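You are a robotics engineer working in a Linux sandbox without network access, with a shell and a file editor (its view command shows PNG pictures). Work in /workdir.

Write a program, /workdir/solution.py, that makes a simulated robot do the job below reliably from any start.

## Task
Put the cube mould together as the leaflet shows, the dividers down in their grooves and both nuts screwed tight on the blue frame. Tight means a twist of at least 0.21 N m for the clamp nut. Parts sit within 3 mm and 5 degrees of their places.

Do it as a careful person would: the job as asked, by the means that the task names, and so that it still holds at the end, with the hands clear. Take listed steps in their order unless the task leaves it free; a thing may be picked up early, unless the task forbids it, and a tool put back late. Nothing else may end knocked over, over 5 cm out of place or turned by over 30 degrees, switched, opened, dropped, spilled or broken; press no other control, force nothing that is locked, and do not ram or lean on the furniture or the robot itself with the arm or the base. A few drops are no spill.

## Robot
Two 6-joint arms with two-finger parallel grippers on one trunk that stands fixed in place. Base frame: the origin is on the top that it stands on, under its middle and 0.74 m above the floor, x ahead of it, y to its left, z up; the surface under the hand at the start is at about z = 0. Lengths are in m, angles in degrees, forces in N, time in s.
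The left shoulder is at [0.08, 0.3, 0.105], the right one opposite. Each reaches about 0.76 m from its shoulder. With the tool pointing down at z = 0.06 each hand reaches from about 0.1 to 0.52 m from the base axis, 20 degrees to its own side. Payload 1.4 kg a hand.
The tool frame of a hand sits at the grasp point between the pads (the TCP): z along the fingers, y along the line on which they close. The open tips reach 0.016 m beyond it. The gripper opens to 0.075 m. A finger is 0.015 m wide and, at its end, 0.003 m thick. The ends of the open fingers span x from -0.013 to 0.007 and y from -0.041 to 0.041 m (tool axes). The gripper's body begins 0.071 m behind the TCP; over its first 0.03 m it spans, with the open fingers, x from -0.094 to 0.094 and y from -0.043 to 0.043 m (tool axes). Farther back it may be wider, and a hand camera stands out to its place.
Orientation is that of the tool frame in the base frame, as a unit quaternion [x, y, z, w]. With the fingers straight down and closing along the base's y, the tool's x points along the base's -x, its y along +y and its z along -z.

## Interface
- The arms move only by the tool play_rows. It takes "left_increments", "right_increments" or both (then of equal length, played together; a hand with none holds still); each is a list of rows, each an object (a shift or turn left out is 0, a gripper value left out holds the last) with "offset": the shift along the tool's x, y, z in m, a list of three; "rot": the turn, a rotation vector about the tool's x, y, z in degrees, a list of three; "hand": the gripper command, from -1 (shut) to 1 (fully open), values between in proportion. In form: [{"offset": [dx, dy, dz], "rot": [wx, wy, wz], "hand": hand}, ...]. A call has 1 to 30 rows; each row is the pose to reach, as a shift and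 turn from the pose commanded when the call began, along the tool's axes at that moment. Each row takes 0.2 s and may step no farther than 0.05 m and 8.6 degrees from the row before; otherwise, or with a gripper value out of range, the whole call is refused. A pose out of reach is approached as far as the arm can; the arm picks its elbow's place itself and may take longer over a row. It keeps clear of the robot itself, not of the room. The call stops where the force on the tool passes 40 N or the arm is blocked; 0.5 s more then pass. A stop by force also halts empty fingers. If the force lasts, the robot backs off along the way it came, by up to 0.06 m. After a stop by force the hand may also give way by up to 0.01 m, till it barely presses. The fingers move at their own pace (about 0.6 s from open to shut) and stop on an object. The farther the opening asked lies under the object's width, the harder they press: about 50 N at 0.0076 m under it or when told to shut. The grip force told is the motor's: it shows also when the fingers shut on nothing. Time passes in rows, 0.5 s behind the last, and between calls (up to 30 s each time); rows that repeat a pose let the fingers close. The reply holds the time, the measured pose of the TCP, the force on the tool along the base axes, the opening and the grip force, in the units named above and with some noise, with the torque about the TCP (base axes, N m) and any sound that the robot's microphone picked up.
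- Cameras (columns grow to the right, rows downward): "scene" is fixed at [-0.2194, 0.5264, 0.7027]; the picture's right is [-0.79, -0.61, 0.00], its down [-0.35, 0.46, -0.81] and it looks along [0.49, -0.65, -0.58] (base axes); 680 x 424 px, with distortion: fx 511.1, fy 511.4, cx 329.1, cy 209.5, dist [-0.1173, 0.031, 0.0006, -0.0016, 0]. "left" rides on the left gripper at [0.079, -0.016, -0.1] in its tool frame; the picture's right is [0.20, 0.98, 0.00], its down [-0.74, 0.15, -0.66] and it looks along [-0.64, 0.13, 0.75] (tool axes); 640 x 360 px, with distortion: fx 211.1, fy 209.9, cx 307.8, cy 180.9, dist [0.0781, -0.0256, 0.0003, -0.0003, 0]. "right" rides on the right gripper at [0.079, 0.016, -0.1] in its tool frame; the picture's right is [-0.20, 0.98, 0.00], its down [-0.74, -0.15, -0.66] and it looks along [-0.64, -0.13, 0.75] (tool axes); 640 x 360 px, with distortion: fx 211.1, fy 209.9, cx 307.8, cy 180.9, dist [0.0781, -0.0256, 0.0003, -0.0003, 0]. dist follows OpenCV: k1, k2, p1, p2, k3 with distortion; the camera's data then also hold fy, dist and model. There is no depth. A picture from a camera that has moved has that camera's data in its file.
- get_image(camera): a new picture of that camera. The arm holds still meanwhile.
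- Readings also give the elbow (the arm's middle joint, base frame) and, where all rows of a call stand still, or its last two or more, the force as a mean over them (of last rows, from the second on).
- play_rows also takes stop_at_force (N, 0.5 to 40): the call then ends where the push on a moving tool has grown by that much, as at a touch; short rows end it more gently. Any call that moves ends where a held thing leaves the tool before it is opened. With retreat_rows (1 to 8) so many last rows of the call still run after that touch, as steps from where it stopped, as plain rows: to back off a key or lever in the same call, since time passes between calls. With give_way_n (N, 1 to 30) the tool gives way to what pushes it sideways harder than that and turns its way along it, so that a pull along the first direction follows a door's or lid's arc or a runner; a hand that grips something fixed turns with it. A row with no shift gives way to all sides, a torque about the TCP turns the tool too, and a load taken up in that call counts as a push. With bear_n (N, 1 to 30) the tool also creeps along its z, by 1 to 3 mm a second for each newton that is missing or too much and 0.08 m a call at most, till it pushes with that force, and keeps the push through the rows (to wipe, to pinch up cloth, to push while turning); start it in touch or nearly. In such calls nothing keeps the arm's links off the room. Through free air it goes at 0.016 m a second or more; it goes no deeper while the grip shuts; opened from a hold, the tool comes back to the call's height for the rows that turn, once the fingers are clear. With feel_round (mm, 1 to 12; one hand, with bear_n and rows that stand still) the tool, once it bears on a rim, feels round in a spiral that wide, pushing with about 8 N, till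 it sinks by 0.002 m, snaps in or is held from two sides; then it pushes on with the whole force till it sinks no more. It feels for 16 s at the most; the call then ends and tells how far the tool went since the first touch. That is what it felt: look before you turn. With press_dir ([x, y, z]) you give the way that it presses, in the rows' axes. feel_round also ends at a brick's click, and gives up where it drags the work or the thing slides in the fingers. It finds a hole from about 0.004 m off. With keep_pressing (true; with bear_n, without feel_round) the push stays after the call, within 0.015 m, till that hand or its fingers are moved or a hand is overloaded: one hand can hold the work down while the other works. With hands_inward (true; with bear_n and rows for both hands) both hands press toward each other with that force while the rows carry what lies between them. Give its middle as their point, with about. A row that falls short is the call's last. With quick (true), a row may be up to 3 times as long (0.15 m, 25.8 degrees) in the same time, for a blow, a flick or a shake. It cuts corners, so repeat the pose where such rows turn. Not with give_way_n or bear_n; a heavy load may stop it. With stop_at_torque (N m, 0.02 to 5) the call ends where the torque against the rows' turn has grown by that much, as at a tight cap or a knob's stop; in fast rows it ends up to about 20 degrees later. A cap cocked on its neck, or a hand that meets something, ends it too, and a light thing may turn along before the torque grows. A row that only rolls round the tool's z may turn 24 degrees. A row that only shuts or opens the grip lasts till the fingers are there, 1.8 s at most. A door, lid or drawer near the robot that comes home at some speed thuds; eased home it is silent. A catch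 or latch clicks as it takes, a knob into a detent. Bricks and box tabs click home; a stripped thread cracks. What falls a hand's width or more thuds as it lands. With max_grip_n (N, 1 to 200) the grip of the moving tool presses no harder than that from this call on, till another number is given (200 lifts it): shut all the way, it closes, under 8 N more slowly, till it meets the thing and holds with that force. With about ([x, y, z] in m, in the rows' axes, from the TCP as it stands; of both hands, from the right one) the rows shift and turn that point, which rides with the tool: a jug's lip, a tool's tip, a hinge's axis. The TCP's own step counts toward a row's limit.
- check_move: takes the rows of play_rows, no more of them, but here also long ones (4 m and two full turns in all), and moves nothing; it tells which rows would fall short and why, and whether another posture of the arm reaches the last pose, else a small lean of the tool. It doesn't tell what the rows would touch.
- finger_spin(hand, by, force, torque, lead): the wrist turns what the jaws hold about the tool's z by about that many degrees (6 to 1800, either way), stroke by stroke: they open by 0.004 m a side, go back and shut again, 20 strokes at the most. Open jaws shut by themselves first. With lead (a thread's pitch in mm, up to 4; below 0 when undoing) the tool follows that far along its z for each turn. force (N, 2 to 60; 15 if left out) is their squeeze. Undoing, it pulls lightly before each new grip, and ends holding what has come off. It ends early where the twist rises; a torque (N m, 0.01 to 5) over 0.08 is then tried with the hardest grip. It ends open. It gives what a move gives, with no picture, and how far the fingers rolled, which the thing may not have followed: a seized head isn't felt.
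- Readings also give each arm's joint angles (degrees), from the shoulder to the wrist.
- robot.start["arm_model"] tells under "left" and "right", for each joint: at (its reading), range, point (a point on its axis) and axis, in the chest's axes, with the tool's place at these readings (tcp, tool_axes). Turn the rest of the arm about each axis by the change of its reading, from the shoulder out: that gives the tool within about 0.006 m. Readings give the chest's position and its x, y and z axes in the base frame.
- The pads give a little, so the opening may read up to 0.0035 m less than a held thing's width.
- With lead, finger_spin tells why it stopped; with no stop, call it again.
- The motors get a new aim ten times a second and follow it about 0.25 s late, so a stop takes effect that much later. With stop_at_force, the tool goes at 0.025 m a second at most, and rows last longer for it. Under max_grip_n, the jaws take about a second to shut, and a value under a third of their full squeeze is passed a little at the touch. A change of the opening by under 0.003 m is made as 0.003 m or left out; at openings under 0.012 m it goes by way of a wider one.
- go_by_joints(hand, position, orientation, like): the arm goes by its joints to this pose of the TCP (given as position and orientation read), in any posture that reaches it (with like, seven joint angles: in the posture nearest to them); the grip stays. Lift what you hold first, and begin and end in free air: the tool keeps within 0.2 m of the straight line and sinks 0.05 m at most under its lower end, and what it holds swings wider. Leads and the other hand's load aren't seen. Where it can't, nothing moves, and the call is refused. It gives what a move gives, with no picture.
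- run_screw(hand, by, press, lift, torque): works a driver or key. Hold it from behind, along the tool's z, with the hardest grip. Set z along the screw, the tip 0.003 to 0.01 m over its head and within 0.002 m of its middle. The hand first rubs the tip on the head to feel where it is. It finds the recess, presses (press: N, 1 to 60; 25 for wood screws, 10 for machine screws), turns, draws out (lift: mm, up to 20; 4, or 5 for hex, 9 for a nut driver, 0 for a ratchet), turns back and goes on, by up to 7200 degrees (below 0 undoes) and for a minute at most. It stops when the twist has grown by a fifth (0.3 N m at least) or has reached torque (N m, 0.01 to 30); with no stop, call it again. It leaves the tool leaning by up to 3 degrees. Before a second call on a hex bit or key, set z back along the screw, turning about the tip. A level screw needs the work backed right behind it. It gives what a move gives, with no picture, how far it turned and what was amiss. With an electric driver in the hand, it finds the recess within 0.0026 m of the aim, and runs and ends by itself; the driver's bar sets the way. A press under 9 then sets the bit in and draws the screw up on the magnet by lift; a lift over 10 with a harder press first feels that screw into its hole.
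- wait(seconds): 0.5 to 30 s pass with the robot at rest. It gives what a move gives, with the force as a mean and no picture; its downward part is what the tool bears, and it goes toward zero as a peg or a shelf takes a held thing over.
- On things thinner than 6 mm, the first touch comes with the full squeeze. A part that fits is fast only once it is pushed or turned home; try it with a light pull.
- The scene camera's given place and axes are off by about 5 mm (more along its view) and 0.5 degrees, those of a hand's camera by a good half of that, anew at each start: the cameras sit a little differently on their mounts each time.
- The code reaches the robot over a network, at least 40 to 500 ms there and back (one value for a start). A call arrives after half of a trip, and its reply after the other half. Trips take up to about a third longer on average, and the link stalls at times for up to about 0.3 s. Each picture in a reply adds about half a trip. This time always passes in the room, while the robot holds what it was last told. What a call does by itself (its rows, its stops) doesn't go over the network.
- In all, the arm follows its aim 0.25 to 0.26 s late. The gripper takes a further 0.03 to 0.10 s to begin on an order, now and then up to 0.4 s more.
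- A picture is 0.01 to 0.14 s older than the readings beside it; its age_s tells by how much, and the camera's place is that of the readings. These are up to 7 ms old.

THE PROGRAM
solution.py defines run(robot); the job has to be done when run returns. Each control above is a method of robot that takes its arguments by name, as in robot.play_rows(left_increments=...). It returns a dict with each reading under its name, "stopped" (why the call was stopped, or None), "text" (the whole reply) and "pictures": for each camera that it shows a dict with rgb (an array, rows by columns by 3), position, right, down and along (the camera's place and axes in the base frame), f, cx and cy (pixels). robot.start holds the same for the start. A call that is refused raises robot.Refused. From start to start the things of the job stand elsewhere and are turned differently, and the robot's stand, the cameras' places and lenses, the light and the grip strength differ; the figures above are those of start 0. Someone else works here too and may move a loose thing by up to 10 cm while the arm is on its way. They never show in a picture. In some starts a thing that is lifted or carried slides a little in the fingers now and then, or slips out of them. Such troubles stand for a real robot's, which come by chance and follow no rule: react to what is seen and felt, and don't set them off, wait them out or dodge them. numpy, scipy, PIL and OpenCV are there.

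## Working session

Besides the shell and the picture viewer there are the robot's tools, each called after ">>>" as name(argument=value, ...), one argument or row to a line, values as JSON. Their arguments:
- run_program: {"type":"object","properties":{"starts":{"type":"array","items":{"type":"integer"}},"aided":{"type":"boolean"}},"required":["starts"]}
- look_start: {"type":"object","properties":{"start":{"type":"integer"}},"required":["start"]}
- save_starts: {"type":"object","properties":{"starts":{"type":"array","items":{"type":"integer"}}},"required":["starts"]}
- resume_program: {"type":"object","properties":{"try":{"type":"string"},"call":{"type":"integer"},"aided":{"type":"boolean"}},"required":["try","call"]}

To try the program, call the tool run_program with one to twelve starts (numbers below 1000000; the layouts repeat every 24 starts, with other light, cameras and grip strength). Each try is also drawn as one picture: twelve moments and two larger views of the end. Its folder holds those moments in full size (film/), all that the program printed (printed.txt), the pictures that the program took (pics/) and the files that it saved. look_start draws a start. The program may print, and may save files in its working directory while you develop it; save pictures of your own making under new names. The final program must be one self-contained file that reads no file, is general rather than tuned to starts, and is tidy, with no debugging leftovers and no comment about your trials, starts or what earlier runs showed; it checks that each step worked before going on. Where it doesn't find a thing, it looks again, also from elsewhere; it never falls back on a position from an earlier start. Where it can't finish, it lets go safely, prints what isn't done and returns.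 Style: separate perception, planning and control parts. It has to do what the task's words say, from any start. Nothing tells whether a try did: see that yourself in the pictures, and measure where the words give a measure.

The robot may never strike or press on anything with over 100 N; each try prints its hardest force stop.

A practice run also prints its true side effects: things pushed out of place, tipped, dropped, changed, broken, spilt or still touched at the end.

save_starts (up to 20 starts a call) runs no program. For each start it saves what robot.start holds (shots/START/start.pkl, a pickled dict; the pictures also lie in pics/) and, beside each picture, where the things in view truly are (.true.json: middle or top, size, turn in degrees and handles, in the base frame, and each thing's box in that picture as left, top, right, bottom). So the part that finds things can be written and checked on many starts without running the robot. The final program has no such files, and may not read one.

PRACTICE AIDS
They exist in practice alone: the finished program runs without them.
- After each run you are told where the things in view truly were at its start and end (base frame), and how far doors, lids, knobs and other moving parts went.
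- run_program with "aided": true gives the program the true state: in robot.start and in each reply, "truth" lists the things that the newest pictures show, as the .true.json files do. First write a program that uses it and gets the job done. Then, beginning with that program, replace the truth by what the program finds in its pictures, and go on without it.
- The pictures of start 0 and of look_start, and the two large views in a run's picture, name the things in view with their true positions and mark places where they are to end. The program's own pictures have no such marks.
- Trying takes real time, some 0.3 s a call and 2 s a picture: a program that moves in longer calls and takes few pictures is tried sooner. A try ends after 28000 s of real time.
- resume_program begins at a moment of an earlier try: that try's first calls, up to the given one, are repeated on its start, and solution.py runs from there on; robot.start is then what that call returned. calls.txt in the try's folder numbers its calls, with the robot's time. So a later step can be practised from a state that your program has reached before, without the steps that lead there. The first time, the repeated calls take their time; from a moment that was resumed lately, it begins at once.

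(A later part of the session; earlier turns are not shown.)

```bash
cd /workdir; sed -n 1,148p src/e_planning.py; echo .......; sed -n 399,507p src/e_planning.py
```

```text
# ======================================================================================
# Planning: free space and routes
# ======================================================================================

LIMIT_ROOM = 2.5 * DEG
FAR = 0.04
TRAVEL_ROOM = 0.014
SELF_ROOM = 0.004
OVERHANG = 0.09


def map_room(world, top):
    """Notes the table and the room that counts as free: a little beyond the table, and where the arms now are."""
    world.table = Solids([apply(top, prism(rectangle(*TABLE_SIZE), -1, 2))])
    outlines = [apply(top, prism(rectangle(*np.add(TABLE_SIZE, 2 * OVERHANG)), 0, 0))[:, :2]]
    outlines += [circle(radius + 0.04, x, y, 8) for side in SIDES
                 for x, y, _, radius in arm_balls(arm_frames(side, world.joints[side]))]
    world.room = Solids([prism(np.vstack(outlines), -1, 2)])
    world.parking = {side: parking_postures(world, side) for side in SIDES}


class Space:
    """What one arm, with a given opening and its load, has to keep clear of."""

    def __init__(self, world, side, gap, ignored=()):
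        self.world, self.side = world, side
        things = [thing for thing in world.things if thing not in ignored]
        self.bare_hand = hand_balls(side, gap)
        self.hand = np.vstack([self.bare_hand] + [moved_balls(world.local_pose(thing), thing.shape.balls)
                                                  for thing in things if thing.parent == side])
        obstacles = [(thing.shape.solids, world.pose(thing),
                      np.clip(1.5 * world.doubt(thing.root, side) - 5 * MM, 0, 0.03))
                     for thing in things if thing.parent != side]
        obstacles += [(solids, np.eye(4), SELF_ROOM) for solids in BODY]
        self.obstacles = [(solids, inverse(frame), margin) for solids, frame, margin in obstacles]
        extents = [(apply(frame, solids.corners), FAR + margin) for solids, frame, margin in obstacles]
        self.lows = np.array([corners.min(0) - margin for corners, margin in extents])
        self.highs = np.array([corners.max(0) + margin for corners, margin in extents])
        other = other_side(side)
        self.other_arm = [arm_balls(world.true_frames(other, joints))
                          for joints in (world.parking[other][0], world.joints[other])]

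    def clearance(self, joints, travelling=True):
        """The least distance of the arm from anything, up to FAR, and from postures that the robot has refused.

        At work the fingers may come close to the table, and the other arm is parked.
        """
        frames = self.world.true_frames(self.side, joints)
        hand, links = moved_balls(frames[-1], self.hand), link_balls(frames)
        heights = hand[:, 2] - hand[:, 3] - self.world.floor * travelling
        least = heights[travelling | (hand[:, 3] > 0) | (heights < -2.5 * MM)].min(initial=FAR)
        for rows in (hand, links):
            low, high = (rows[:, :3] - rows[:, 3:]).min(0), (rows[:, :3] + rows[:, 3:]).max(0)
            for index in np.flatnonzero(((low < self.highs) & (high > self.lows)).all(1)):
                solids, local, margin = self.obstacles[index]
                if rows is hand or solids is not PEDESTALS[self.side]:
                    least = solids.clearance(moved_balls(local, rows), least + margin) - margin
        coarse = np.vstack([hand[::4], links])
        return min(least, ball_gap(hand, links[:UPPER_ARM_BALLS]) - SELF_ROOM, 0.65 * self.read_gap(joints) - MM,
                   ball_gap(coarse, self.other_arm[travelling]) - 0.02, self.world.room.depth(coarse),
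                   *(travel_length(joints, refused) - 0.015 for refused in self.world.refused[self.side]))

    def read_gap(self, joints):
        """The distance of the hand from the robot's body as the robot itself reckons it, from the motors."""
        hand = moved_balls(arm_frames(self.side, joints)[-1], self.bare_hand)
        return min(solids.clearance(hand, 2 * FAR) for solids in BODY)

    def passable(self, start, end, rooms):
        """Whether the straight way in joint space is free; the room asked for may be less at its ends."""
        length = travel_length(start, end)
        count = int(length / 0.012) + 2
        for index in sorted(range(1, count), key=lambda index: -(index & -index)):
            share = index / count
            wanted = min(TRAVEL_ROOM, rooms[0] + 0.08 * share * length, rooms[1] + 0.08 * (1 - share) * length)
            if self.clearance(start + share * (end - start)) < wanted:
                return False
        return True

    def route(self, start, goal):
        """Joint angles to pass through from start to goal, or None. Two trees of free ways grow till they meet."""
        trees = [[([end], self.clearance(end) - 1.5 * MM)] for end in (start, goal)]
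        if self.passable(start, goal, [tree[0][1] for tree in trees]):
            return [goal]
        for via in self.detours(start, goal):
            room = self.clearance(via)
            if room < TRAVEL_ROOM + 2 * MM:
                continue
            ways = []
            for tree in trees:
                nearest = tree[:1] + sorted(tree[1:], key=lambda branch: travel_length(branch[0][-1], via))[:2]
                way = next((way + [via] for way, last in nearest if self.passable(way[-1], via, (last, room))), None)
                if way:
                    tree.append((way, room))
                    ways.append(way)
            if len(ways) == 2:
                return ways[0][1:] + ways[1][-2::-1]
        return None

    def detours(self, start, goal):
        """Postures above and nearer than the two ends, the shortest detours first, and then folded ones."""
        random = np.random.default_rng(0)
        vias = []
        for share in random.choice([0.0, 0.5, 1.0], 400):
            tool = arm_frames(self.side, start + share * (goal - start))[-1]
            outward = unit((tool[:3, 3] - FOOT[self.side]) * (1, 1, 0))
            size = random.uniform(0.1, 1)
            shift = Z * random.uniform(0.03, 0.16) - outward * random.uniform(0, 0.16) + random.normal(0, 0.025, 3)
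            lean = np.cross(outward, Z) * random.uniform(-0.1, 0.6) + Z * random.normal(0, 0.4)
            via = arm_joints(self.side, pose(turn(lean * size ** 2) @ tool[:3, :3], tool[:3, 3] + shift * size))
            if joint_room(via) > LIMIT_ROOM:
                vias.append(via)
        vias.sort(key=lambda via: travel_length(start, via) + travel_length(via, goal))
        high = [np.r_[folded(self.side, swing)[:5], roll] for swing in np.linspace(start[0], goal[0], 5)
                for roll in (start[5], goal[5], 0)]
        return vias[:50] + high + vias[50:]


def travel_length(start, end):
    """About how far the farthest part of the arm moves between two postures."""
    return np.linalg.norm((end - start) * (0.45, 0.4, 0.35, 0.25, 0.18, 0.14))


def folded(side, swing, lean=5 * DEG, out=0.2):
    """A posture with the hand high up and close to the arm's foot."""
    outward = turn(Z * swing)
    return arm_joints(side, pose(outward @ turn(-Y * lean) @ DOWN, FOOT[side] + outward @ (out, 0, 0.185)))


def parking_postures(world, side):
    """The postures in which an arm may wait, first those that are turned farthest from the work."""
    outward = np.sign(FOOT[side][1]) * DEG
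    postures = [folded(side, 85 * outward, out=0.26)] + [folded(side, swing * outward) for swing in range(75, 0, -10)]
    postures = [joints for joints in postures if world.room.depth(arm_balls(arm_frames(side, joints))) > 0.005]
    return postures + [folded(side, 0)]


# ======================================================================================
# Planning: where to look from
# ======================================================================================

def viewpoints(world, side, points, distances, random):
    """Free postures from which the hand's camera sees the points, the most telling and nearest first."""
    middle, rated = points.mean(0), []
    swing = np.arctan2(*(middle - FOOT[side])[1::-1])
    mount = MOUNT[side]
    blockers = [(PALM, np.eye(4))] + [(FINGER, finger) for finger in finger_poses(world.gaps[side])]
    blockers += [(thing.shape.solids, world.local_pose(thing)) for thing in [world.load(side)] if thing]
    for _ in range(700):
.......

    def set_aside(self, lie=UPRIGHT):
        """A cheap transfer to any free spot, or None."""
        grasps = self.usable(self.grasps, [self.start], lie)
        transfers = (self.between(grasps, self.start, [Station(self, None, frame)]) for frame in self.free_spots(lie))
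        return min(itertools.islice(filter(None, transfers), 8), key=lambda transfer: transfer.cost, default=None)

    def rescue(self):
        """The transfer to begin with, to get the thing to stand free on the table, or None."""
        return self.set_aside() or (self.by_halfway() if self.thing.fallen else None)

    def by_halfway(self):
        """The first of two transfers that set a fallen thing upright on the table, or None."""
        uprights = [Station(self, None, frame) for frame in itertools.islice(self.free_spots(), 10)]
        return next(filter(None, (self.staged(uprights, lie=lie) for lie in self.handling.halfway)), None)


def plan_next(world, things, parent, places):
    """The transfer to begin with, to get the things to the places, and its place (None for the table)."""
    planners = [Planner(world, thing) for thing in things]
    goals = [[Station(planner, parent, place.local, place.approach) for place in places] for planner in planners]
    direct = [[planner.direct([goal]) if goes_directly(planner.thing) else None for goal in row]
              for planner, row in zip(planners, goals)]
    costs = np.array([[min(transfer.cost, 8.0) if transfer else 8.0 for transfer in row] for row in direct])
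    for row, column in sorted(zip(*linear_sum_assignment(costs)), key=lambda pair: costs[pair]):
        transfer = direct[row][column]
        if costs[row, column] > 2.5 and (things[row].shape is not DIVIDER or not transfer):
            staging = planners[row].staged(goals[row], transfer.cost - 1.5 if transfer else np.inf)
            if staging:
                return staging, None
        if transfer:
            return transfer, places[column]
    return things[0].fallen and planners[0].rescue() or Planner(world, things[0], cornered=True).rescue(), None


def goes_directly(thing):
    """A fallen wall or nut could be the wrong way round, so it is first stood on the table and looked at."""
    return not thing.fallen or thing.shape in (DIVIDER, FRAME)


class Handover:
    """One hand holds a thing at a pose in the air, and the other takes it from there with a mounting grasp."""

    def __init__(self, planner, giving, taking, frame):
        self.thing, self.giving, self.taking, self.frame = planner.thing, giving, taking, frame
        world = planner.world
        self.ways = {grasp: [drawn_back(frame @ grasp.tool, share * STAND_OFF) for share in (1, 0.5, 0.2, 0)]
                     for grasp in (giving, taking)}
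        self.cost = giving.cost + taking.cost + 3 * tilt_of(frame @ taking.tool) + 10 * frame[2, 3]
        for grasp, tools in self.ways.items():
            self.cost += reach_cost(world, grasp.side, tools) if self.cost < np.inf else 0

    def free(self, planner):
        """Whether the arms keep clear of each other and of everything else."""
        world, arms = planner.world, []
        for grasp, tools in self.ways.items():
            if crowding_cost(planner.space(grasp.side, grasp.pinch.opening), tools) > 0:
                return False
            postures = [world.true_frames(grasp.side, world.joints_for(grasp.side, tool)) for tool in tools]
            hand = hand_balls(grasp.side, grasp.pinch.opening)
            fine = np.vstack([np.vstack([moved_balls(frames[-1], hand), link_balls(frames)]) for frames in postures])
            arms.append((fine, fine[:len(fine) // len(tools)], arm_balls(postures[-1])))
        (first, first_far, first_near), (second, second_far, second_near) = arms
        apart = min(ball_gap(first_far, second_near), ball_gap(second_far, first_near))
        return planner.room_for(self.frame) > 0.03 and apart > 0.02 and ball_gap(first, second) > 0.012


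def plan_handover(world, thing):
    """The cheapest of many handovers that are tried at random, or None."""
    planner, random, handovers = Planner(world, thing), np.random.default_rng(0), []
    givings = planner.usable(planner.grasps, [planner.start])
    takings = {side: [grasp for grasp in planner.handling.grasps[:200] if grasp.side != side] for side in SIDES}
    for giving in random.choice(givings, 20000 * bool(givings)):
        taking = random.choice(takings[giving.side])
        rotation = turn(random.normal(0, 0.5, 3)) @ turn(Z * random.uniform(-np.pi, np.pi)) @ DOWN
        frame = pose(rotation, random.uniform((0.15, -0.22, 0.11), (0.45, 0.22, 0.24))) @ inverse(taking.tool)
        handovers.append(Handover(planner, giving, taking, frame))
    handovers = [handover for handover in handovers if handover.cost < np.inf]
    handovers.sort(key=lambda handover: handover.cost)
    return next((handover for handover in handovers[:1500] if handover.free(planner)), None)


def plan_strokes(world, nut, seat, step):
    """The arm that can turn a nut farthest in one stroke, and its tool poses in the frame of the nut's seat."""
    best, count = (0.0, None, []), round(2 * np.pi / step)
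    spaces = {side: Space(world, side, NUT_PINCH.release, [nut]) for side in SIDES}
    for lean, side in itertools.product(LEANS, SIDES):
        if 1 - abs(lean) / 60 < best[0]:
            break
        tools = [flat_pose(0, 0, -index * step) @ tool_at(Z * 0.02, 0, lean, 4 * MM) for index in range(count)]
        free = [reach_cost(world, side, [seat @ tool]) < 0.8 and crowding_cost(spaces[side], [seat @ tool]) < 2
                for tool in tools]
        for first in (index for index in range(count) if free[index] and not free[index - 1]):
            length = next(length for length in range(count) if not free[(first + length) % count])
            stroke = [tools[(first + index) % count] for index in range(length)]
            merit = min(length * step / (230 * DEG), 1) * (1 - abs(lean) / 60)
            if merit > best[0] and length >= 6 and stroke_entry(world, side, seat, stroke) is not None:
                best = merit, side, stroke
    return best[1:]


def stroke_entry(world, side, seat, stroke):
    """The index of the first tool pose of a stroke that the hand can come down to from above, or None."""
    space = Space(world, side, NUT_PINCH.release)
    for index, tool in enumerate(stroke):
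        hover = raised(seat @ tool, 0.03)
        if reach_cost(world, side, [hover]) < np.inf and crowding_cost(space, [hover]) < 0.5:
            return index
    return None
```

```bash
cd /workdir; cat src/b_models.py
```

```text
# ======================================================================================
# Models: the arm
# ======================================================================================

SIDES = ("left", "right")
FOOT = {"left": np.array([0.06, 0.3, 0.0]), "right": np.array([0.06, -0.3, 0.0])}
JOINT_AXES = (Z, Y, Y, Y, X, Z)
JOINT_STEPS = np.array([(0, 0, 0), (0.02, 0, 0.105), (0, 0, 0.264), (0.245, 0, 0.06), (0, 0, -0.074), (0, 0, 0)])
JOINT_LOW = np.array([-148, -88, -66, -178, -88, -118]) * DEG
JOINT_HIGH = np.array([148, 118, 85, -2, 88, 118]) * DEG
WRIST_TO_TOOL = pose(DOWN, (-0.044, 0.0, -0.1663))
FULL_GAP = 0.075
TIP = 0.016


def other_side(side):
    return SIDES[side == "left"]


def camera_mount(sign):
    axes = [[0.2029 * sign, -0.7384, -0.6431], [0.9792, 0.153 * sign, 0.1332 * sign], [0.0, -0.6568, 0.754]]
    return pose(Rotation.from_matrix(axes).as_matrix(), (0.0786, -0.0163 * sign, -0.0996))


MOUNT = {"left": camera_mount(1), "right": camera_mount(-1)}


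def arm_frames(side, joints):
    """The frames of the six joints and, last, of the tool."""
    frames = [pose(None, FOOT[side])]
    for axis, step, angle in zip(JOINT_AXES, JOINT_STEPS, joints):
        frames.append(frames[-1] @ pose(turn(axis * angle), step))
    return frames[1:] + [frames[-1] @ WRIST_TO_TOOL]


def arm_joints(side, tool):
    """The elbow-up joint angles that give this tool pose, or None if it is too far."""
    wrist = tool @ inverse(WRIST_TO_TOOL)
    x, y, z = wrist[:3, 3] - FOOT[side]
    swing = np.arctan2(y, x)
    axes = turn(-Z * swing) @ wrist[:3, :3]
    pitch = np.arctan2(axes[0, 2], axes[2, 2])
    out = np.hypot(x, y) - JOINT_STEPS[1, 0] - JOINT_STEPS[4, 2] * np.sin(pitch)
    up = z - JOINT_STEPS[1, 2] - JOINT_STEPS[4, 2] * np.cos(pitch)
    upper, fore = np.linalg.norm(JOINT_STEPS[2:4], axis=1)
    cosine = (out ** 2 + up ** 2 - upper ** 2 - fore ** 2) / (2 * upper * fore)
    if abs(cosine) > 1:
        return None
    bend = np.arccos(cosine)
    shoulder = np.arctan2(out, up) - np.arctan2(fore * np.sin(bend), upper + fore * cosine)
    elbow = bend - np.arctan2(JOINT_STEPS[3, 0], JOINT_STEPS[3, 2])
    return np.array([swing, shoulder, elbow, pitch - shoulder - elbow,
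                     np.arcsin(np.clip(-axes[1, 2], -1, 1)), np.arctan2(axes[1, 0], axes[1, 1])])


def joint_room(joints):
    """How far the joints are from the nearest end of their range."""
    return -np.pi if joints is None else min((joints - JOINT_LOW).min(), (JOINT_HIGH - joints).min())


def finger_slices(*slices):
    """Corners of a finger from its cross sections: height, rear edge and thickness in mm."""
    return np.array([(x, y, z) for z, rear, thick in slices for x in (rear, 7) for y in (0, thick)]) * MM


FINGER = Solids([finger_slices((16, -6, 2.7), (1, -18.5, 5.5), (-11, -29, 7.7)),
                 finger_slices((-11, -29, 7.7), (-52, -68, 25.5)),
                 finger_slices((-52, -68, 25.5), (-70, -94, 25.5))])
PALM = Solids([prism(rectangle(0.102, 0.096, -0.043), -0.1, -0.064)])


def finger_poses(gap):
    """Where the two fingers are in the tool frame; the second one is a mirror image."""
    return [pose(np.diag([1.0, sign, 1.0]), (0, sign * gap / 2, 0)) for sign in (1, -1)]


def strung(start, end, count, radius):
    return balls(np.linspace(start, end, count), radius)


FINGER_BALLS = balls(surface_points(FINGER.bodies, 7 * MM))
WRIST_BALLS = np.vstack([balls(surface_points(PALM.bodies, 16 * MM), 2 * MM),
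                         strung((-0.044, 0, -0.118), (-0.044, 0, -0.166), 3, 0.037),
                         strung((-0.015, 0, -0.125), (0.079, 0, -0.11), 6, 0.016)])
UPPER_ARM_BALLS = 6
LINK_BALLS = {1: strung((0, 0, 0.06), (0, 0, 0.264), UPPER_ARM_BALLS, 0.037),
              2: np.vstack([strung((0, 0, 0), (0.05, 0, 0.055), 3, 0.052),
                            strung((0.08, 0, 0.06), (0.245, 0, 0.06), 6, 0.043)]),
              3: np.array([(0, 0, -0.035, 0.04), (0.03, 0, -0.07, 0.043), (0.062, 0, -0.07, 0.043)])}


def hand_balls(side, gap):
    """Balls that cover a hand with its camera, in the tool frame."""
    camera = balls([apply(MOUNT[side], (0, 0, -0.008))], 0.02)
    return np.vstack([moved_balls(finger, FINGER_BALLS) for finger in finger_poses(gap)] + [WRIST_BALLS, camera])


def link_balls(frames):
    return np.vstack([moved_balls(frames[joint], rows) for joint, rows in LINK_BALLS.items()])


def arm_balls(frames):
    """Few balls that cover a whole arm with its hand."""
    hand = [(-0.044, 0, -0.14, 0.045), (-0.044, 0, -0.07, 0.072), (-0.01, 0, -0.015, 0.05), (0.06, 0, -0.11, 0.045)]
    return np.vstack([link_balls(frames), moved_balls(frames[-1], np.array(hand))])


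def pedestal(side):
    x, y, _ = FOOT[side]
    return [prism(circle(0.046, x + 0.005, y, 8), 0, 0.14), prism(rectangle(0.075, 0.205, x, y), 0, 0.008)]


PEDESTALS = {side: Solids(pedestal(side)) for side in SIDES}
TRUNK = Solids([prism(circle(0.052, corners=12), 0, 0.115),
                np.vstack([prism(circle(0.028, x, corners=8), z, z + 0.01) for x, z in ((0, 0.1), (-0.165, 0.54))]),
                prism(circle(0.03, -0.16, corners=8), 0.54, 0.64), prism(rectangle(0.085, 0.135, -0.122), 0.62, 0.7)])
BODY = (TRUNK, *PEDESTALS.values())


# ======================================================================================
# Models: the things
# ======================================================================================

# Mixes of red, green and blue, each counted against the table's wood, in which a thing stands out.
# "grey" is taken in proportion to the brightness, so that shadows do not show in it.
TINTS = {"dark": (-0.75, -0.45, 0.2), "steel": (-0.9, -0.3, 1.2), "blue": (-0.95, -0.1, 0.75),
         "brass": (0.9, 0.5, -1.4), "light": (0.7, 0.5, 0.0), "black": (-0.35, -0.4, -0.3),
         "paper": (-0.7, 0.0, 1.0), "grey": (-1.0, 0.0, 1.0)}
TINT_NAMES = list(TINTS)
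OUTLINE, CREASE, ALWAYS = range(3)


def rim(outline, height, facing, tint, mode=OUTLINE, step=3 * MM):
    """Samples along the rim of a level face that faces up (1) or down (-1).

    A row holds the point, the rim's direction, the normals of the face and of the flank, the tint and
    the mode. An OUTLINE counts only where it borders the background, a CREASE wherever the face shows.
    """
    rows = []
    for start, end in zip(outline, np.roll(outline, -1, axis=0)):
        along = unit(end - start)
        count = max(1, round(np.linalg.norm(end - start) / step))
        for share in (np.arange(count) + 0.5) / count:
            rows.append([*(start + share * (end - start)), height, *along, 0, 0, 0, facing,
                         along[1], -along[0], 0, TINT_NAMES.index(tint), mode])
    return np.array(rows)


def uprights(outline, bottom, top, tint, step=3 * MM):
    """Samples along the upright edges of a prism, in the form of rim()."""
    along = unit(np.roll(outline, -1, axis=0) - outline)
    normals = np.c_[along[:, 1], -along[:, 0], np.zeros(len(along))]
    return np.array([[*corner, z, *Z, *before, *after, TINT_NAMES.index(tint), OUTLINE]
                     for corner, before, after in zip(outline, np.roll(normals, 1, axis=0), normals)
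                     for z in np.arange(bottom + step / 2, top, step)])


def carried(frame, edges):
    """Edge samples moved by a pose."""
    directions = edges[:, 3:12].reshape(-1, 3) @ frame[:3, :3].T
    return np.c_[apply(frame, edges[:, :3]), directions.reshape(-1, 9), edges[:, 12:]]


def silhouette(outline, bottom, top, tint, step=3 * MM):
    return np.vstack([rim(outline, top, 1, tint, step=step), rim(outline, bottom, -1, tint, step=step),
                      uprights(outline, bottom, top, tint, step)])


class Shape:
    """What is known of a kind of thing: its convex bodies and the edges that show in pictures.

    The plain edges are less exact but harder to mistake; they serve for a wide search.
    """

    def __init__(self, name, bodies, edges, plain_edges=None):
        self.name = name
        self.solids = Solids(bodies)
        self.edges, self.plain_edges = np.vstack(edges), np.vstack(plain_edges or edges)

    def balls(self):
        return balls(surface_points(self.solids.bodies, 9 * MM))

    def lying(self, roll, pitch):
        """The pose in which the thing lies on the table at the origin, turned by these degrees about x or y."""
        rotation = turn(np.array([roll, pitch, 0]) * DEG)
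        lowest = (self.solids.corners @ rotation[2]).min()
        return pose(rotation, -rotation @ self.solids.centre * (1, 1, 0) - Z * lowest)

    def ground_point(self, frame):
        """The point of the table under the middle of the thing at this pose."""
        return apply(frame, self.solids.centre) * (1, 1, 0)

    def half_turns(self):
        """The thing as it is, and turned half round about each of its axes."""
        return [nudge(np.r_[0, 0, 0, axis * np.pi], self.solids.centre) for axis in (0 * Z, Z, X, Y)]


TABLE_SIZE = (0.8, 1.2)
PLATE, WALL_HEIGHT, FRAME_HEIGHT, NUT_HEIGHT = 0.012, 0.050, 0.012, 0.016
STUD_X, STUD_TOP, STUD_RADIUS = 0.120, 0.094, 0.004
PIN_X, PIN_Y, PIN_TOP = 0.107, 0.033, 0.028
WALL_WIDTH, WALL_END, LUG_END, LUG_HEIGHT = 0.016, 0.093, 0.115, 0.008
GROOVES, GROOVE_WIDTH, GROOVE_DEPTH = (-0.084, -0.028, 0.028, 0.084), 0.0072, 0.004
DIVIDER_THICK, DIVIDER_WIDTH = 0.006, 0.057
SLOTS, SLOT_FLOOR = (-0.066, -0.022, 0.022, 0.066), 0.010
WINDOW_LENGTH, WINDOW_WIDTH, FRAME_WIDTH = 0.162, 0.050, 0.082
NUT_RADIUS, HUB_RADIUS, HUB_HEIGHT = 0.0143, 0.0075, 0.006
WALL_TOP = PLATE + WALL_HEIGHT
FRAME_TOP = WALL_TOP + FRAME_HEIGHT
THREAD_START, THREAD_PITCH = 0.0815, 0.00125


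def base_shape():
    plate = rectangle(0.274, 0.116)
    studs = [prism(circle(STUD_RADIUS, x, corners=8), PLATE, STUD_TOP) for x in (-STUD_X, STUD_X)]
    pins = [prism(rectangle(0.006, 0.006, x, y), PLATE, PIN_TOP) for x in (-PIN_X, PIN_X) for y in (-PIN_Y, PIN_Y)]
    return Shape("base", [prism(plate, 0, PLATE)] + studs + pins, [silhouette(plate, 0.002, PLATE, "dark", 4 * MM)],
                 [rim(plate, PLATE, 1, "grey", CREASE, 4 * MM)])


def wall_shape():
    """The grooves are on the wall's -y side."""
    half, floor = WALL_WIDTH / 2, WALL_WIDTH / 2 - GROOVE_DEPTH
    top = [(-WALL_END, -half), (WALL_END, -half), (WALL_END, half)]
    for x in GROOVES[::-1]:
        right, left = x + GROOVE_WIDTH / 2, x - GROOVE_WIDTH / 2
        top += [(right, half), (right, floor), (left, floor), (left, half)]
    top = -np.array(top + [(-WALL_END, half)])
    lug = rectangle(LUG_END - WALL_END, WALL_WIDTH, (LUG_END + WALL_END) / 2)
    lugs = [prism(outline, 0, LUG_HEIGHT) for outline in (lug, -lug)]
    lug_rim = rim(rectangle(2 * LUG_END, WALL_WIDTH), LUG_HEIGHT, 1, "steel", CREASE)
    holes = [rim(circle(0.0036, x, corners=8)[::-1], LUG_HEIGHT, 1, "steel", CREASE) for x in (-PIN_X, PIN_X)]
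    return Shape("wall", [prism(rectangle(2 * WALL_END, WALL_WIDTH), 0, WALL_HEIGHT)] + lugs,
                 [rim(top, WALL_HEIGHT, 1, "steel", CREASE, 2 * MM), lug_rim[np.abs(lug_rim[:, 0]) > WALL_END]] + holes)


def divider_shape():
    """The broad faces mirror their surroundings, so only the rims of the narrow faces count."""
    outline = rectangle(DIVIDER_THICK, DIVIDER_WIDTH)
    edges = [rim(outline, WALL_HEIGHT, 1, "brass", CREASE, 2 * MM), rim(outline, 0, -1, "brass", CREASE, 2 * MM)]
    end = rim(rectangle(DIVIDER_THICK, WALL_HEIGHT), DIVIDER_WIDTH / 2, 1, "brass", CREASE, 2 * MM)
    edges += [carried(pose(turn(X * sign * 90 * DEG), Z * WALL_HEIGHT / 2), end) for sign in (1, -1)]
    edges = np.vstack(edges)
    return Shape("divider", [prism(outline, 0, WALL_HEIGHT)], edges[edges[:, 11] < 0.5])


def frame_shape(tip_width=0.032, shoulder=0.100):
    end = np.array([(shoulder, -FRAME_WIDTH / 2), (0.136, -tip_width / 2), (0.136, tip_width / 2),
                    (shoulder, FRAME_WIDTH / 2)])
    end_body = np.vstack([end, [(WINDOW_LENGTH / 2, y) for y in (FRAME_WIDTH / 2, -FRAME_WIDTH / 2)]])
    rail = rectangle(WINDOW_LENGTH + 0.002, (FRAME_WIDTH - WINDOW_WIDTH) / 2)
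    rails = [rail + (0, sign * (FRAME_WIDTH + WINDOW_WIDTH) / 4) for sign in (1, -1)]
    window = rectangle(WINDOW_LENGTH, WINDOW_WIDTH)[::-1]
    return Shape("frame", [prism(outline, 0, FRAME_HEIGHT) for outline in rails + [end_body, -end_body]],
                 [rim(outline, FRAME_HEIGHT, 1, "blue", CREASE) for outline in (np.vstack([end, -end]), window)])


def nut_shape():
    """A knurled disc that stands on a narrow hub."""
    return Shape("nut", [prism(circle(NUT_RADIUS, corners=12), HUB_HEIGHT, NUT_HEIGHT),
                         prism(circle(HUB_RADIUS, corners=8), 0, HUB_HEIGHT)],
                 [silhouette(circle(NUT_RADIUS, corners=36), HUB_HEIGHT, NUT_HEIGHT, "black"),
                  silhouette(circle(HUB_RADIUS, corners=18), 0, HUB_HEIGHT, "black")])


def holder_shape():
    plate = rectangle(0.180, 0.076)
    ribs = [prism(rectangle(0.018, 0.066, x), SLOT_FLOOR, 0.022) for x in SLOTS]
    return Shape("holder", [prism(plate, 0, SLOT_FLOOR)] + ribs, [silhouette(plate, 0, SLOT_FLOOR, "dark", 4 * MM)])


BOARD = pose(turn(X * 59.7 * DEG), (0.0, -0.0965, 0.008))
BOARD_WIDTH, BOARD_HEIGHT = 0.42, 0.297
TOP_VIEW = (0.137, 0.057, 0.126, 0.061)


def leaflet_shape():
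    """A board that leans back over its foot and faces -y, with a dark picture of the mould from above."""
    profile = [(-0.0965, 0.0), (-0.0965, 0.008), (0.054, 0.265), (0.06, 0.262), (0.0965, 0.0)]
    border = rim(rectangle(BOARD_WIDTH, BOARD_HEIGHT, 0, BOARD_HEIGHT / 2 - 0.003), 0, 1, "paper", CREASE, 10 * MM)
    edges = np.vstack([border[border[:, 1] < 0.1], rim(rectangle(*TOP_VIEW), 0, 1, "black", CREASE, 6 * MM)])
    body = [(x, y, z) for x in (-BOARD_WIDTH / 2, BOARD_WIDTH / 2) for y, z in profile]
    return Shape("leaflet", [body], carried(BOARD, edges))


def fingers_shape(gap):
    """Both fingers in the tool frame, with their outer front edges and inner rear edges."""
    lines = [(Y, [(6.45, 3.4, 12), (6.4, 5.45, 1), (6.4, 7.45, -10.5), (6.4, 14.7, -28), (6.3, 22.3, -46)]),
             (-Y, [(-5.85, 0.1, 15), (-9.25, 0.05, 11), (-18.4, 0.15, 1), (-33.9, 1.25, -16), (-51.2, 2.45, -35)])]
    edges = [[*apply(finger, start + share * (end - start)), *finger[:3, :3] @ unit(end - start), 0, 0, 0,
              *finger[:3, :3] @ outward, TINT_NAMES.index("black"), ALWAYS]
             for finger in finger_poses(gap) for outward, line in lines
             for start, end in itertools.pairwise(np.array(line) * MM) for share in np.arange(0.1, 1, 0.2)]
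    return Shape("fingers", [apply(finger, body) for finger in finger_poses(gap) for body in FINGER.bodies], edges)


BASE, WALL, DIVIDER = base_shape(), wall_shape(), divider_shape()
FRAME, NUT, HOLDER, LEAFLET = frame_shape(), nut_shape(), holder_shape(), leaflet_shape()
```

```bash
cd /workdir; cat dev/ed.py; cat dev/rp.py; cat dev/mock.py | head -120; tail -75 runs/042_start229/calls.txt | head -5; grep -n "" runs/042_start229/calls.txt | sed -n 295,330p
```

```text
def sub(f,a,b,n=1):
    f='/workdir/'+f;s=open(f).read();assert s.count(a)>=1,(f,a);open(f,'w').write(s.replace(a,b) if n==0 else s.replace(a,b,n))
A,B,C,D,P,F,G,H='src/a_geometry.py','src/b_models.py','src/c_perception.py','src/d_search.py','src/e_planning.py','src/f_arm.py','src/g_job.py','dev/harness.py'
T='src/d_tfallen.py'
"""replays a try with the program it ran; keeps the last fit of each picture"""
import sys,pickle,glob,os,io,contextlib
import numpy as np,cv2
sys.path.insert(0,'/workdir/dev')
from mont import mont
class Stop(BaseException): pass
class Rp:
    class Refused(Exception): pass
    def __init__(s,L,upto): s.L,s.n,s.upto,s.start=L,0,upto,L[0][2]
    def __getattr__(s,name):
        def call(**kw):
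            if s.n>=s.upto or s.n+1>=len(s.L): raise Stop()
            s.n+=1;e=s.L[s.n]
            if e[0]!=name: print('DIVERGED',s.n);raise Stop()
            if isinstance(e[2],tuple): raise s.Refused(e[2][1])
            return e[2]
        return call
def folder(start,run='*'): return sorted(glob.glob(f'/workdir/runs/{run}_start{start}'))[-1]
def rp(start,upto=10**6,run='*',keep=(),hook=None):
    d=folder(start,run);L=pickle.load(open(d+'/tape.pkl','rb'));os.chdir('/tmp')
    ns={};exec(compile(open(d+'/solution.py').read(),d+'/solution.py','exec'),ns)
    R=Rp(L,upto);fits={};jobs=[];ns['Tape'].dump=lambda s:0;ns['_print']=lambda *a:0
    ob=ns['World'].observe
    def obs(s,v,things,*a,**k):
        M=ob(s,v,things,*a,**k)
        if R.n in keep: fits.setdefault(R.n,[]).append((v,M))
        return M
    ns['World'].observe=obs
    ini=ns['Job'].__init__
    def init(s,r): jobs.append(s);ini(s,r)
    ns['Job'].__init__=init
    if hook: hook(ns,R)
    try: ns['run'](R)
    except Stop: pass
    return ns,jobs[0],fits,L
def draw(view,matches,k=2,crop=None):
    im=(np.clip(view.colours*(190,158,108)/255,0,1)**0.8*255).astype(np.uint8)[:,:,::-1]
    im=cv2.resize(im,None,fx=k,fy=k,interpolation=cv2.INTER_CUBIC);allp=[]
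    for m in matches:
        if not len(m.edges): continue
        px=m.found-m.normals*np.where(np.isfinite(m.misses),m.misses,0)[:,None]
        for p,ok in zip(px,m.agreeing):
            if np.abs(p).max()<2000: cv2.circle(im,(int(((p[0]+.5)*k-.5)*16),int(((p[1]+.5)*k-.5)*16)),12,(0,255,0) if ok else (0,0,255),-1,cv2.LINE_AA,4)
        allp.append(px)
    if crop is not None:
        if len(crop)==2:
            c=np.median(allp[0],0) if allp else view.size/2
            x0=int(np.clip(c[0]-crop[0]/2,0,view.size[0]-crop[0]));y0=int(np.clip(c[1]-crop[1]/2,0,view.size[1]-crop[1]));crop=(x0,y0,x0+crop[0],y0+crop[1])
        im=im[int(crop[1]*k):int(crop[3]*k),int(crop[0]*k):int(crop[2]*k)]
    return np.ascontiguousarray(im)
def lab(im,t):
    im=im.copy();cv2.putText(im,str(t),(3,14),0,0.5,(0,0,255),1);return im
def tim(L,n): return np.ascontiguousarray(list(L[n][2]['pictures'].values())[0]['rgb'][:,:,::-1])
def tp(start,run='*'): return pickle.load(open(folder(start,run)+'/tape.pkl','rb'))
"""kinematic stand-in for the robot, with perfect sight"""
import sys
sys.path.insert(0,'/workdir/dev')
from S import *
class Mock:
    class Refused(Exception): pass
    def __init__(s,i):
        s.start=pickle.load(open(f'/workdir/shots/{i}/start.pkl','rb'));s.start['truth']=truth_all(i)
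        s.T={d:pose(Rotation.from_quat(s.start[d+'_orientation']).as_matrix(),s.start[d+'_position']) for d in SIDES};s.gap={d:0.075 for d in SIDES};s.rows=0;s.width=0.016
    def reply(s):
        r={'stopped':None,'text':''}
        for d in SIDES: r.update({d+'_position':s.T[d][:3,3].tolist(),d+'_orientation':Rotation.from_matrix(s.T[d][:3,:3]).as_quat().tolist(),d+'_ft_force':[0,0,0],d+'_moment':[0,0,.4],d+'_finger_gap':s.gap[d]})
        return r
    def play_rows(s,**kw):
        for d in SIDES:
            T0=s.T[d]
            for row in kw.get(d+'_increments',[]):
                T=T0@pose(turn(np.array(row['rot'])*DEG),row['offset']);a,b=separation(T,s.T[d]);assert a<0.05 and b<8.6*DEG,(a,b/DEG)
                s.T[d]=T;s.rows+=1
                if 'hand' in row: s.gap[d]=(row['hand']+1)/2*0.075 or s.width
        return s.reply()
    def get_image(s,camera):
        p=dict(s.start['pictures'][camera]);p['rgb']=np.zeros_like(p['rgb'])+np.uint8([180,150,105])
        if camera in SIDES:
            C=s.T[camera]@MOUNT[camera];p.update(position=C[:3,3],right=C[:3,0],down=C[:3,1],along=C[:3,2])
        return {'pictures':{camera:p}}
def play(i):
    os.chdir('/tmp');ns={};exec(compile(open('/workdir/solution.py').read(),'/workdir/solution.py','exec'),ns)
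    m=Mock(i);T=[t for t in m.start['truth'] if t['name']!='mould divider']
    if not any(t['name']=='leaflet' for t in T): T+=[t for t in truth_of(tape2(i+24)) if t['name']=='leaflet']
    def fspot(w,v,t,guess=None):
        if guess is None:
            k=next((u for u in T if KINDS[u['name']].lower()==t.shape.name),None)
            if k is None: return False
            T.remove(k);guess=flat_pose(*k['centre'][:2],k['yaw']*DEG)
        w.put(t,None,guess,resting(.5,.3));return True
    def fobs(s,v,things,widest=12):
        s.covariance*=0.02/np.maximum(1e-9,1) if s.covariance.max()>1e-5 else 1
        M=[ns['Match'](t,np.zeros((20,14)),None,None,np.ones(20)) for t in things]
        for x in M: x.misses=np.zeros(20)
        return M
    ns['_spot']=fspot;ns['_obs']=fobs
    tu=ns['Job'].take_up
    def take_up(s,t,g,v): m.width=g.pinch.width;return tu(s,t,g,v)
    ns['Job'].take_up=take_up;ns['Tape'].dump=lambda s:0
    print(i,end=': ');ns['run'](m);print('   rows',m.rows,ns['LOG'][-1],flush=True)
if __name__=='__main__':
    for i in sys.argv[1:]: play(int(i))
428 1024.0 s play_rows
429 1025.2 s play_rows
430 1027.5 s play_rows
431 1027.5 s get_image
432 1030.3 s play_rows
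295:295 556.0 s play_rows
296:296 558.1 s play_rows
297:297 558.1 s get_image
298:298 563.2 s play_rows
299:299 563.3 s get_image
300:300 566.4 s play_rows
301:301 566.4 s get_image
302:302 579.2 s play_rows
303:303 579.3 s get_image
304:304 582.2 s play_rows
305:305 582.3 s get_image
306:306 600.8 s play_rows
307:307 602.0 s play_rows
308:308 604.2 s play_rows
309:309 604.2 s get_image
310:310 608.6 s play_rows
311:311 608.7 s get_image
312:312 611.9 s play_rows
313:313 611.9 s get_image
314:314 623.3 s play_rows
315:315 623.3 s get_image
316:316 626.4 s play_rows
317:317 626.5 s get_image
318:318 642.1 s play_rows
319:319 643.2 s play_rows
320:320 646.1 s play_rows
321:321 646.1 s get_image
322:322 651.0 s play_rows
323:323 651.0 s get_image
324:324 655.5 s play_rows
325:325 655.6 s get_image
326:326 664.8 s play_rows
327:327 664.9 s get_image
328:328 668.2 s play_rows
329:329 668.3 s get_image
330:330 684.6 s play_rows
```

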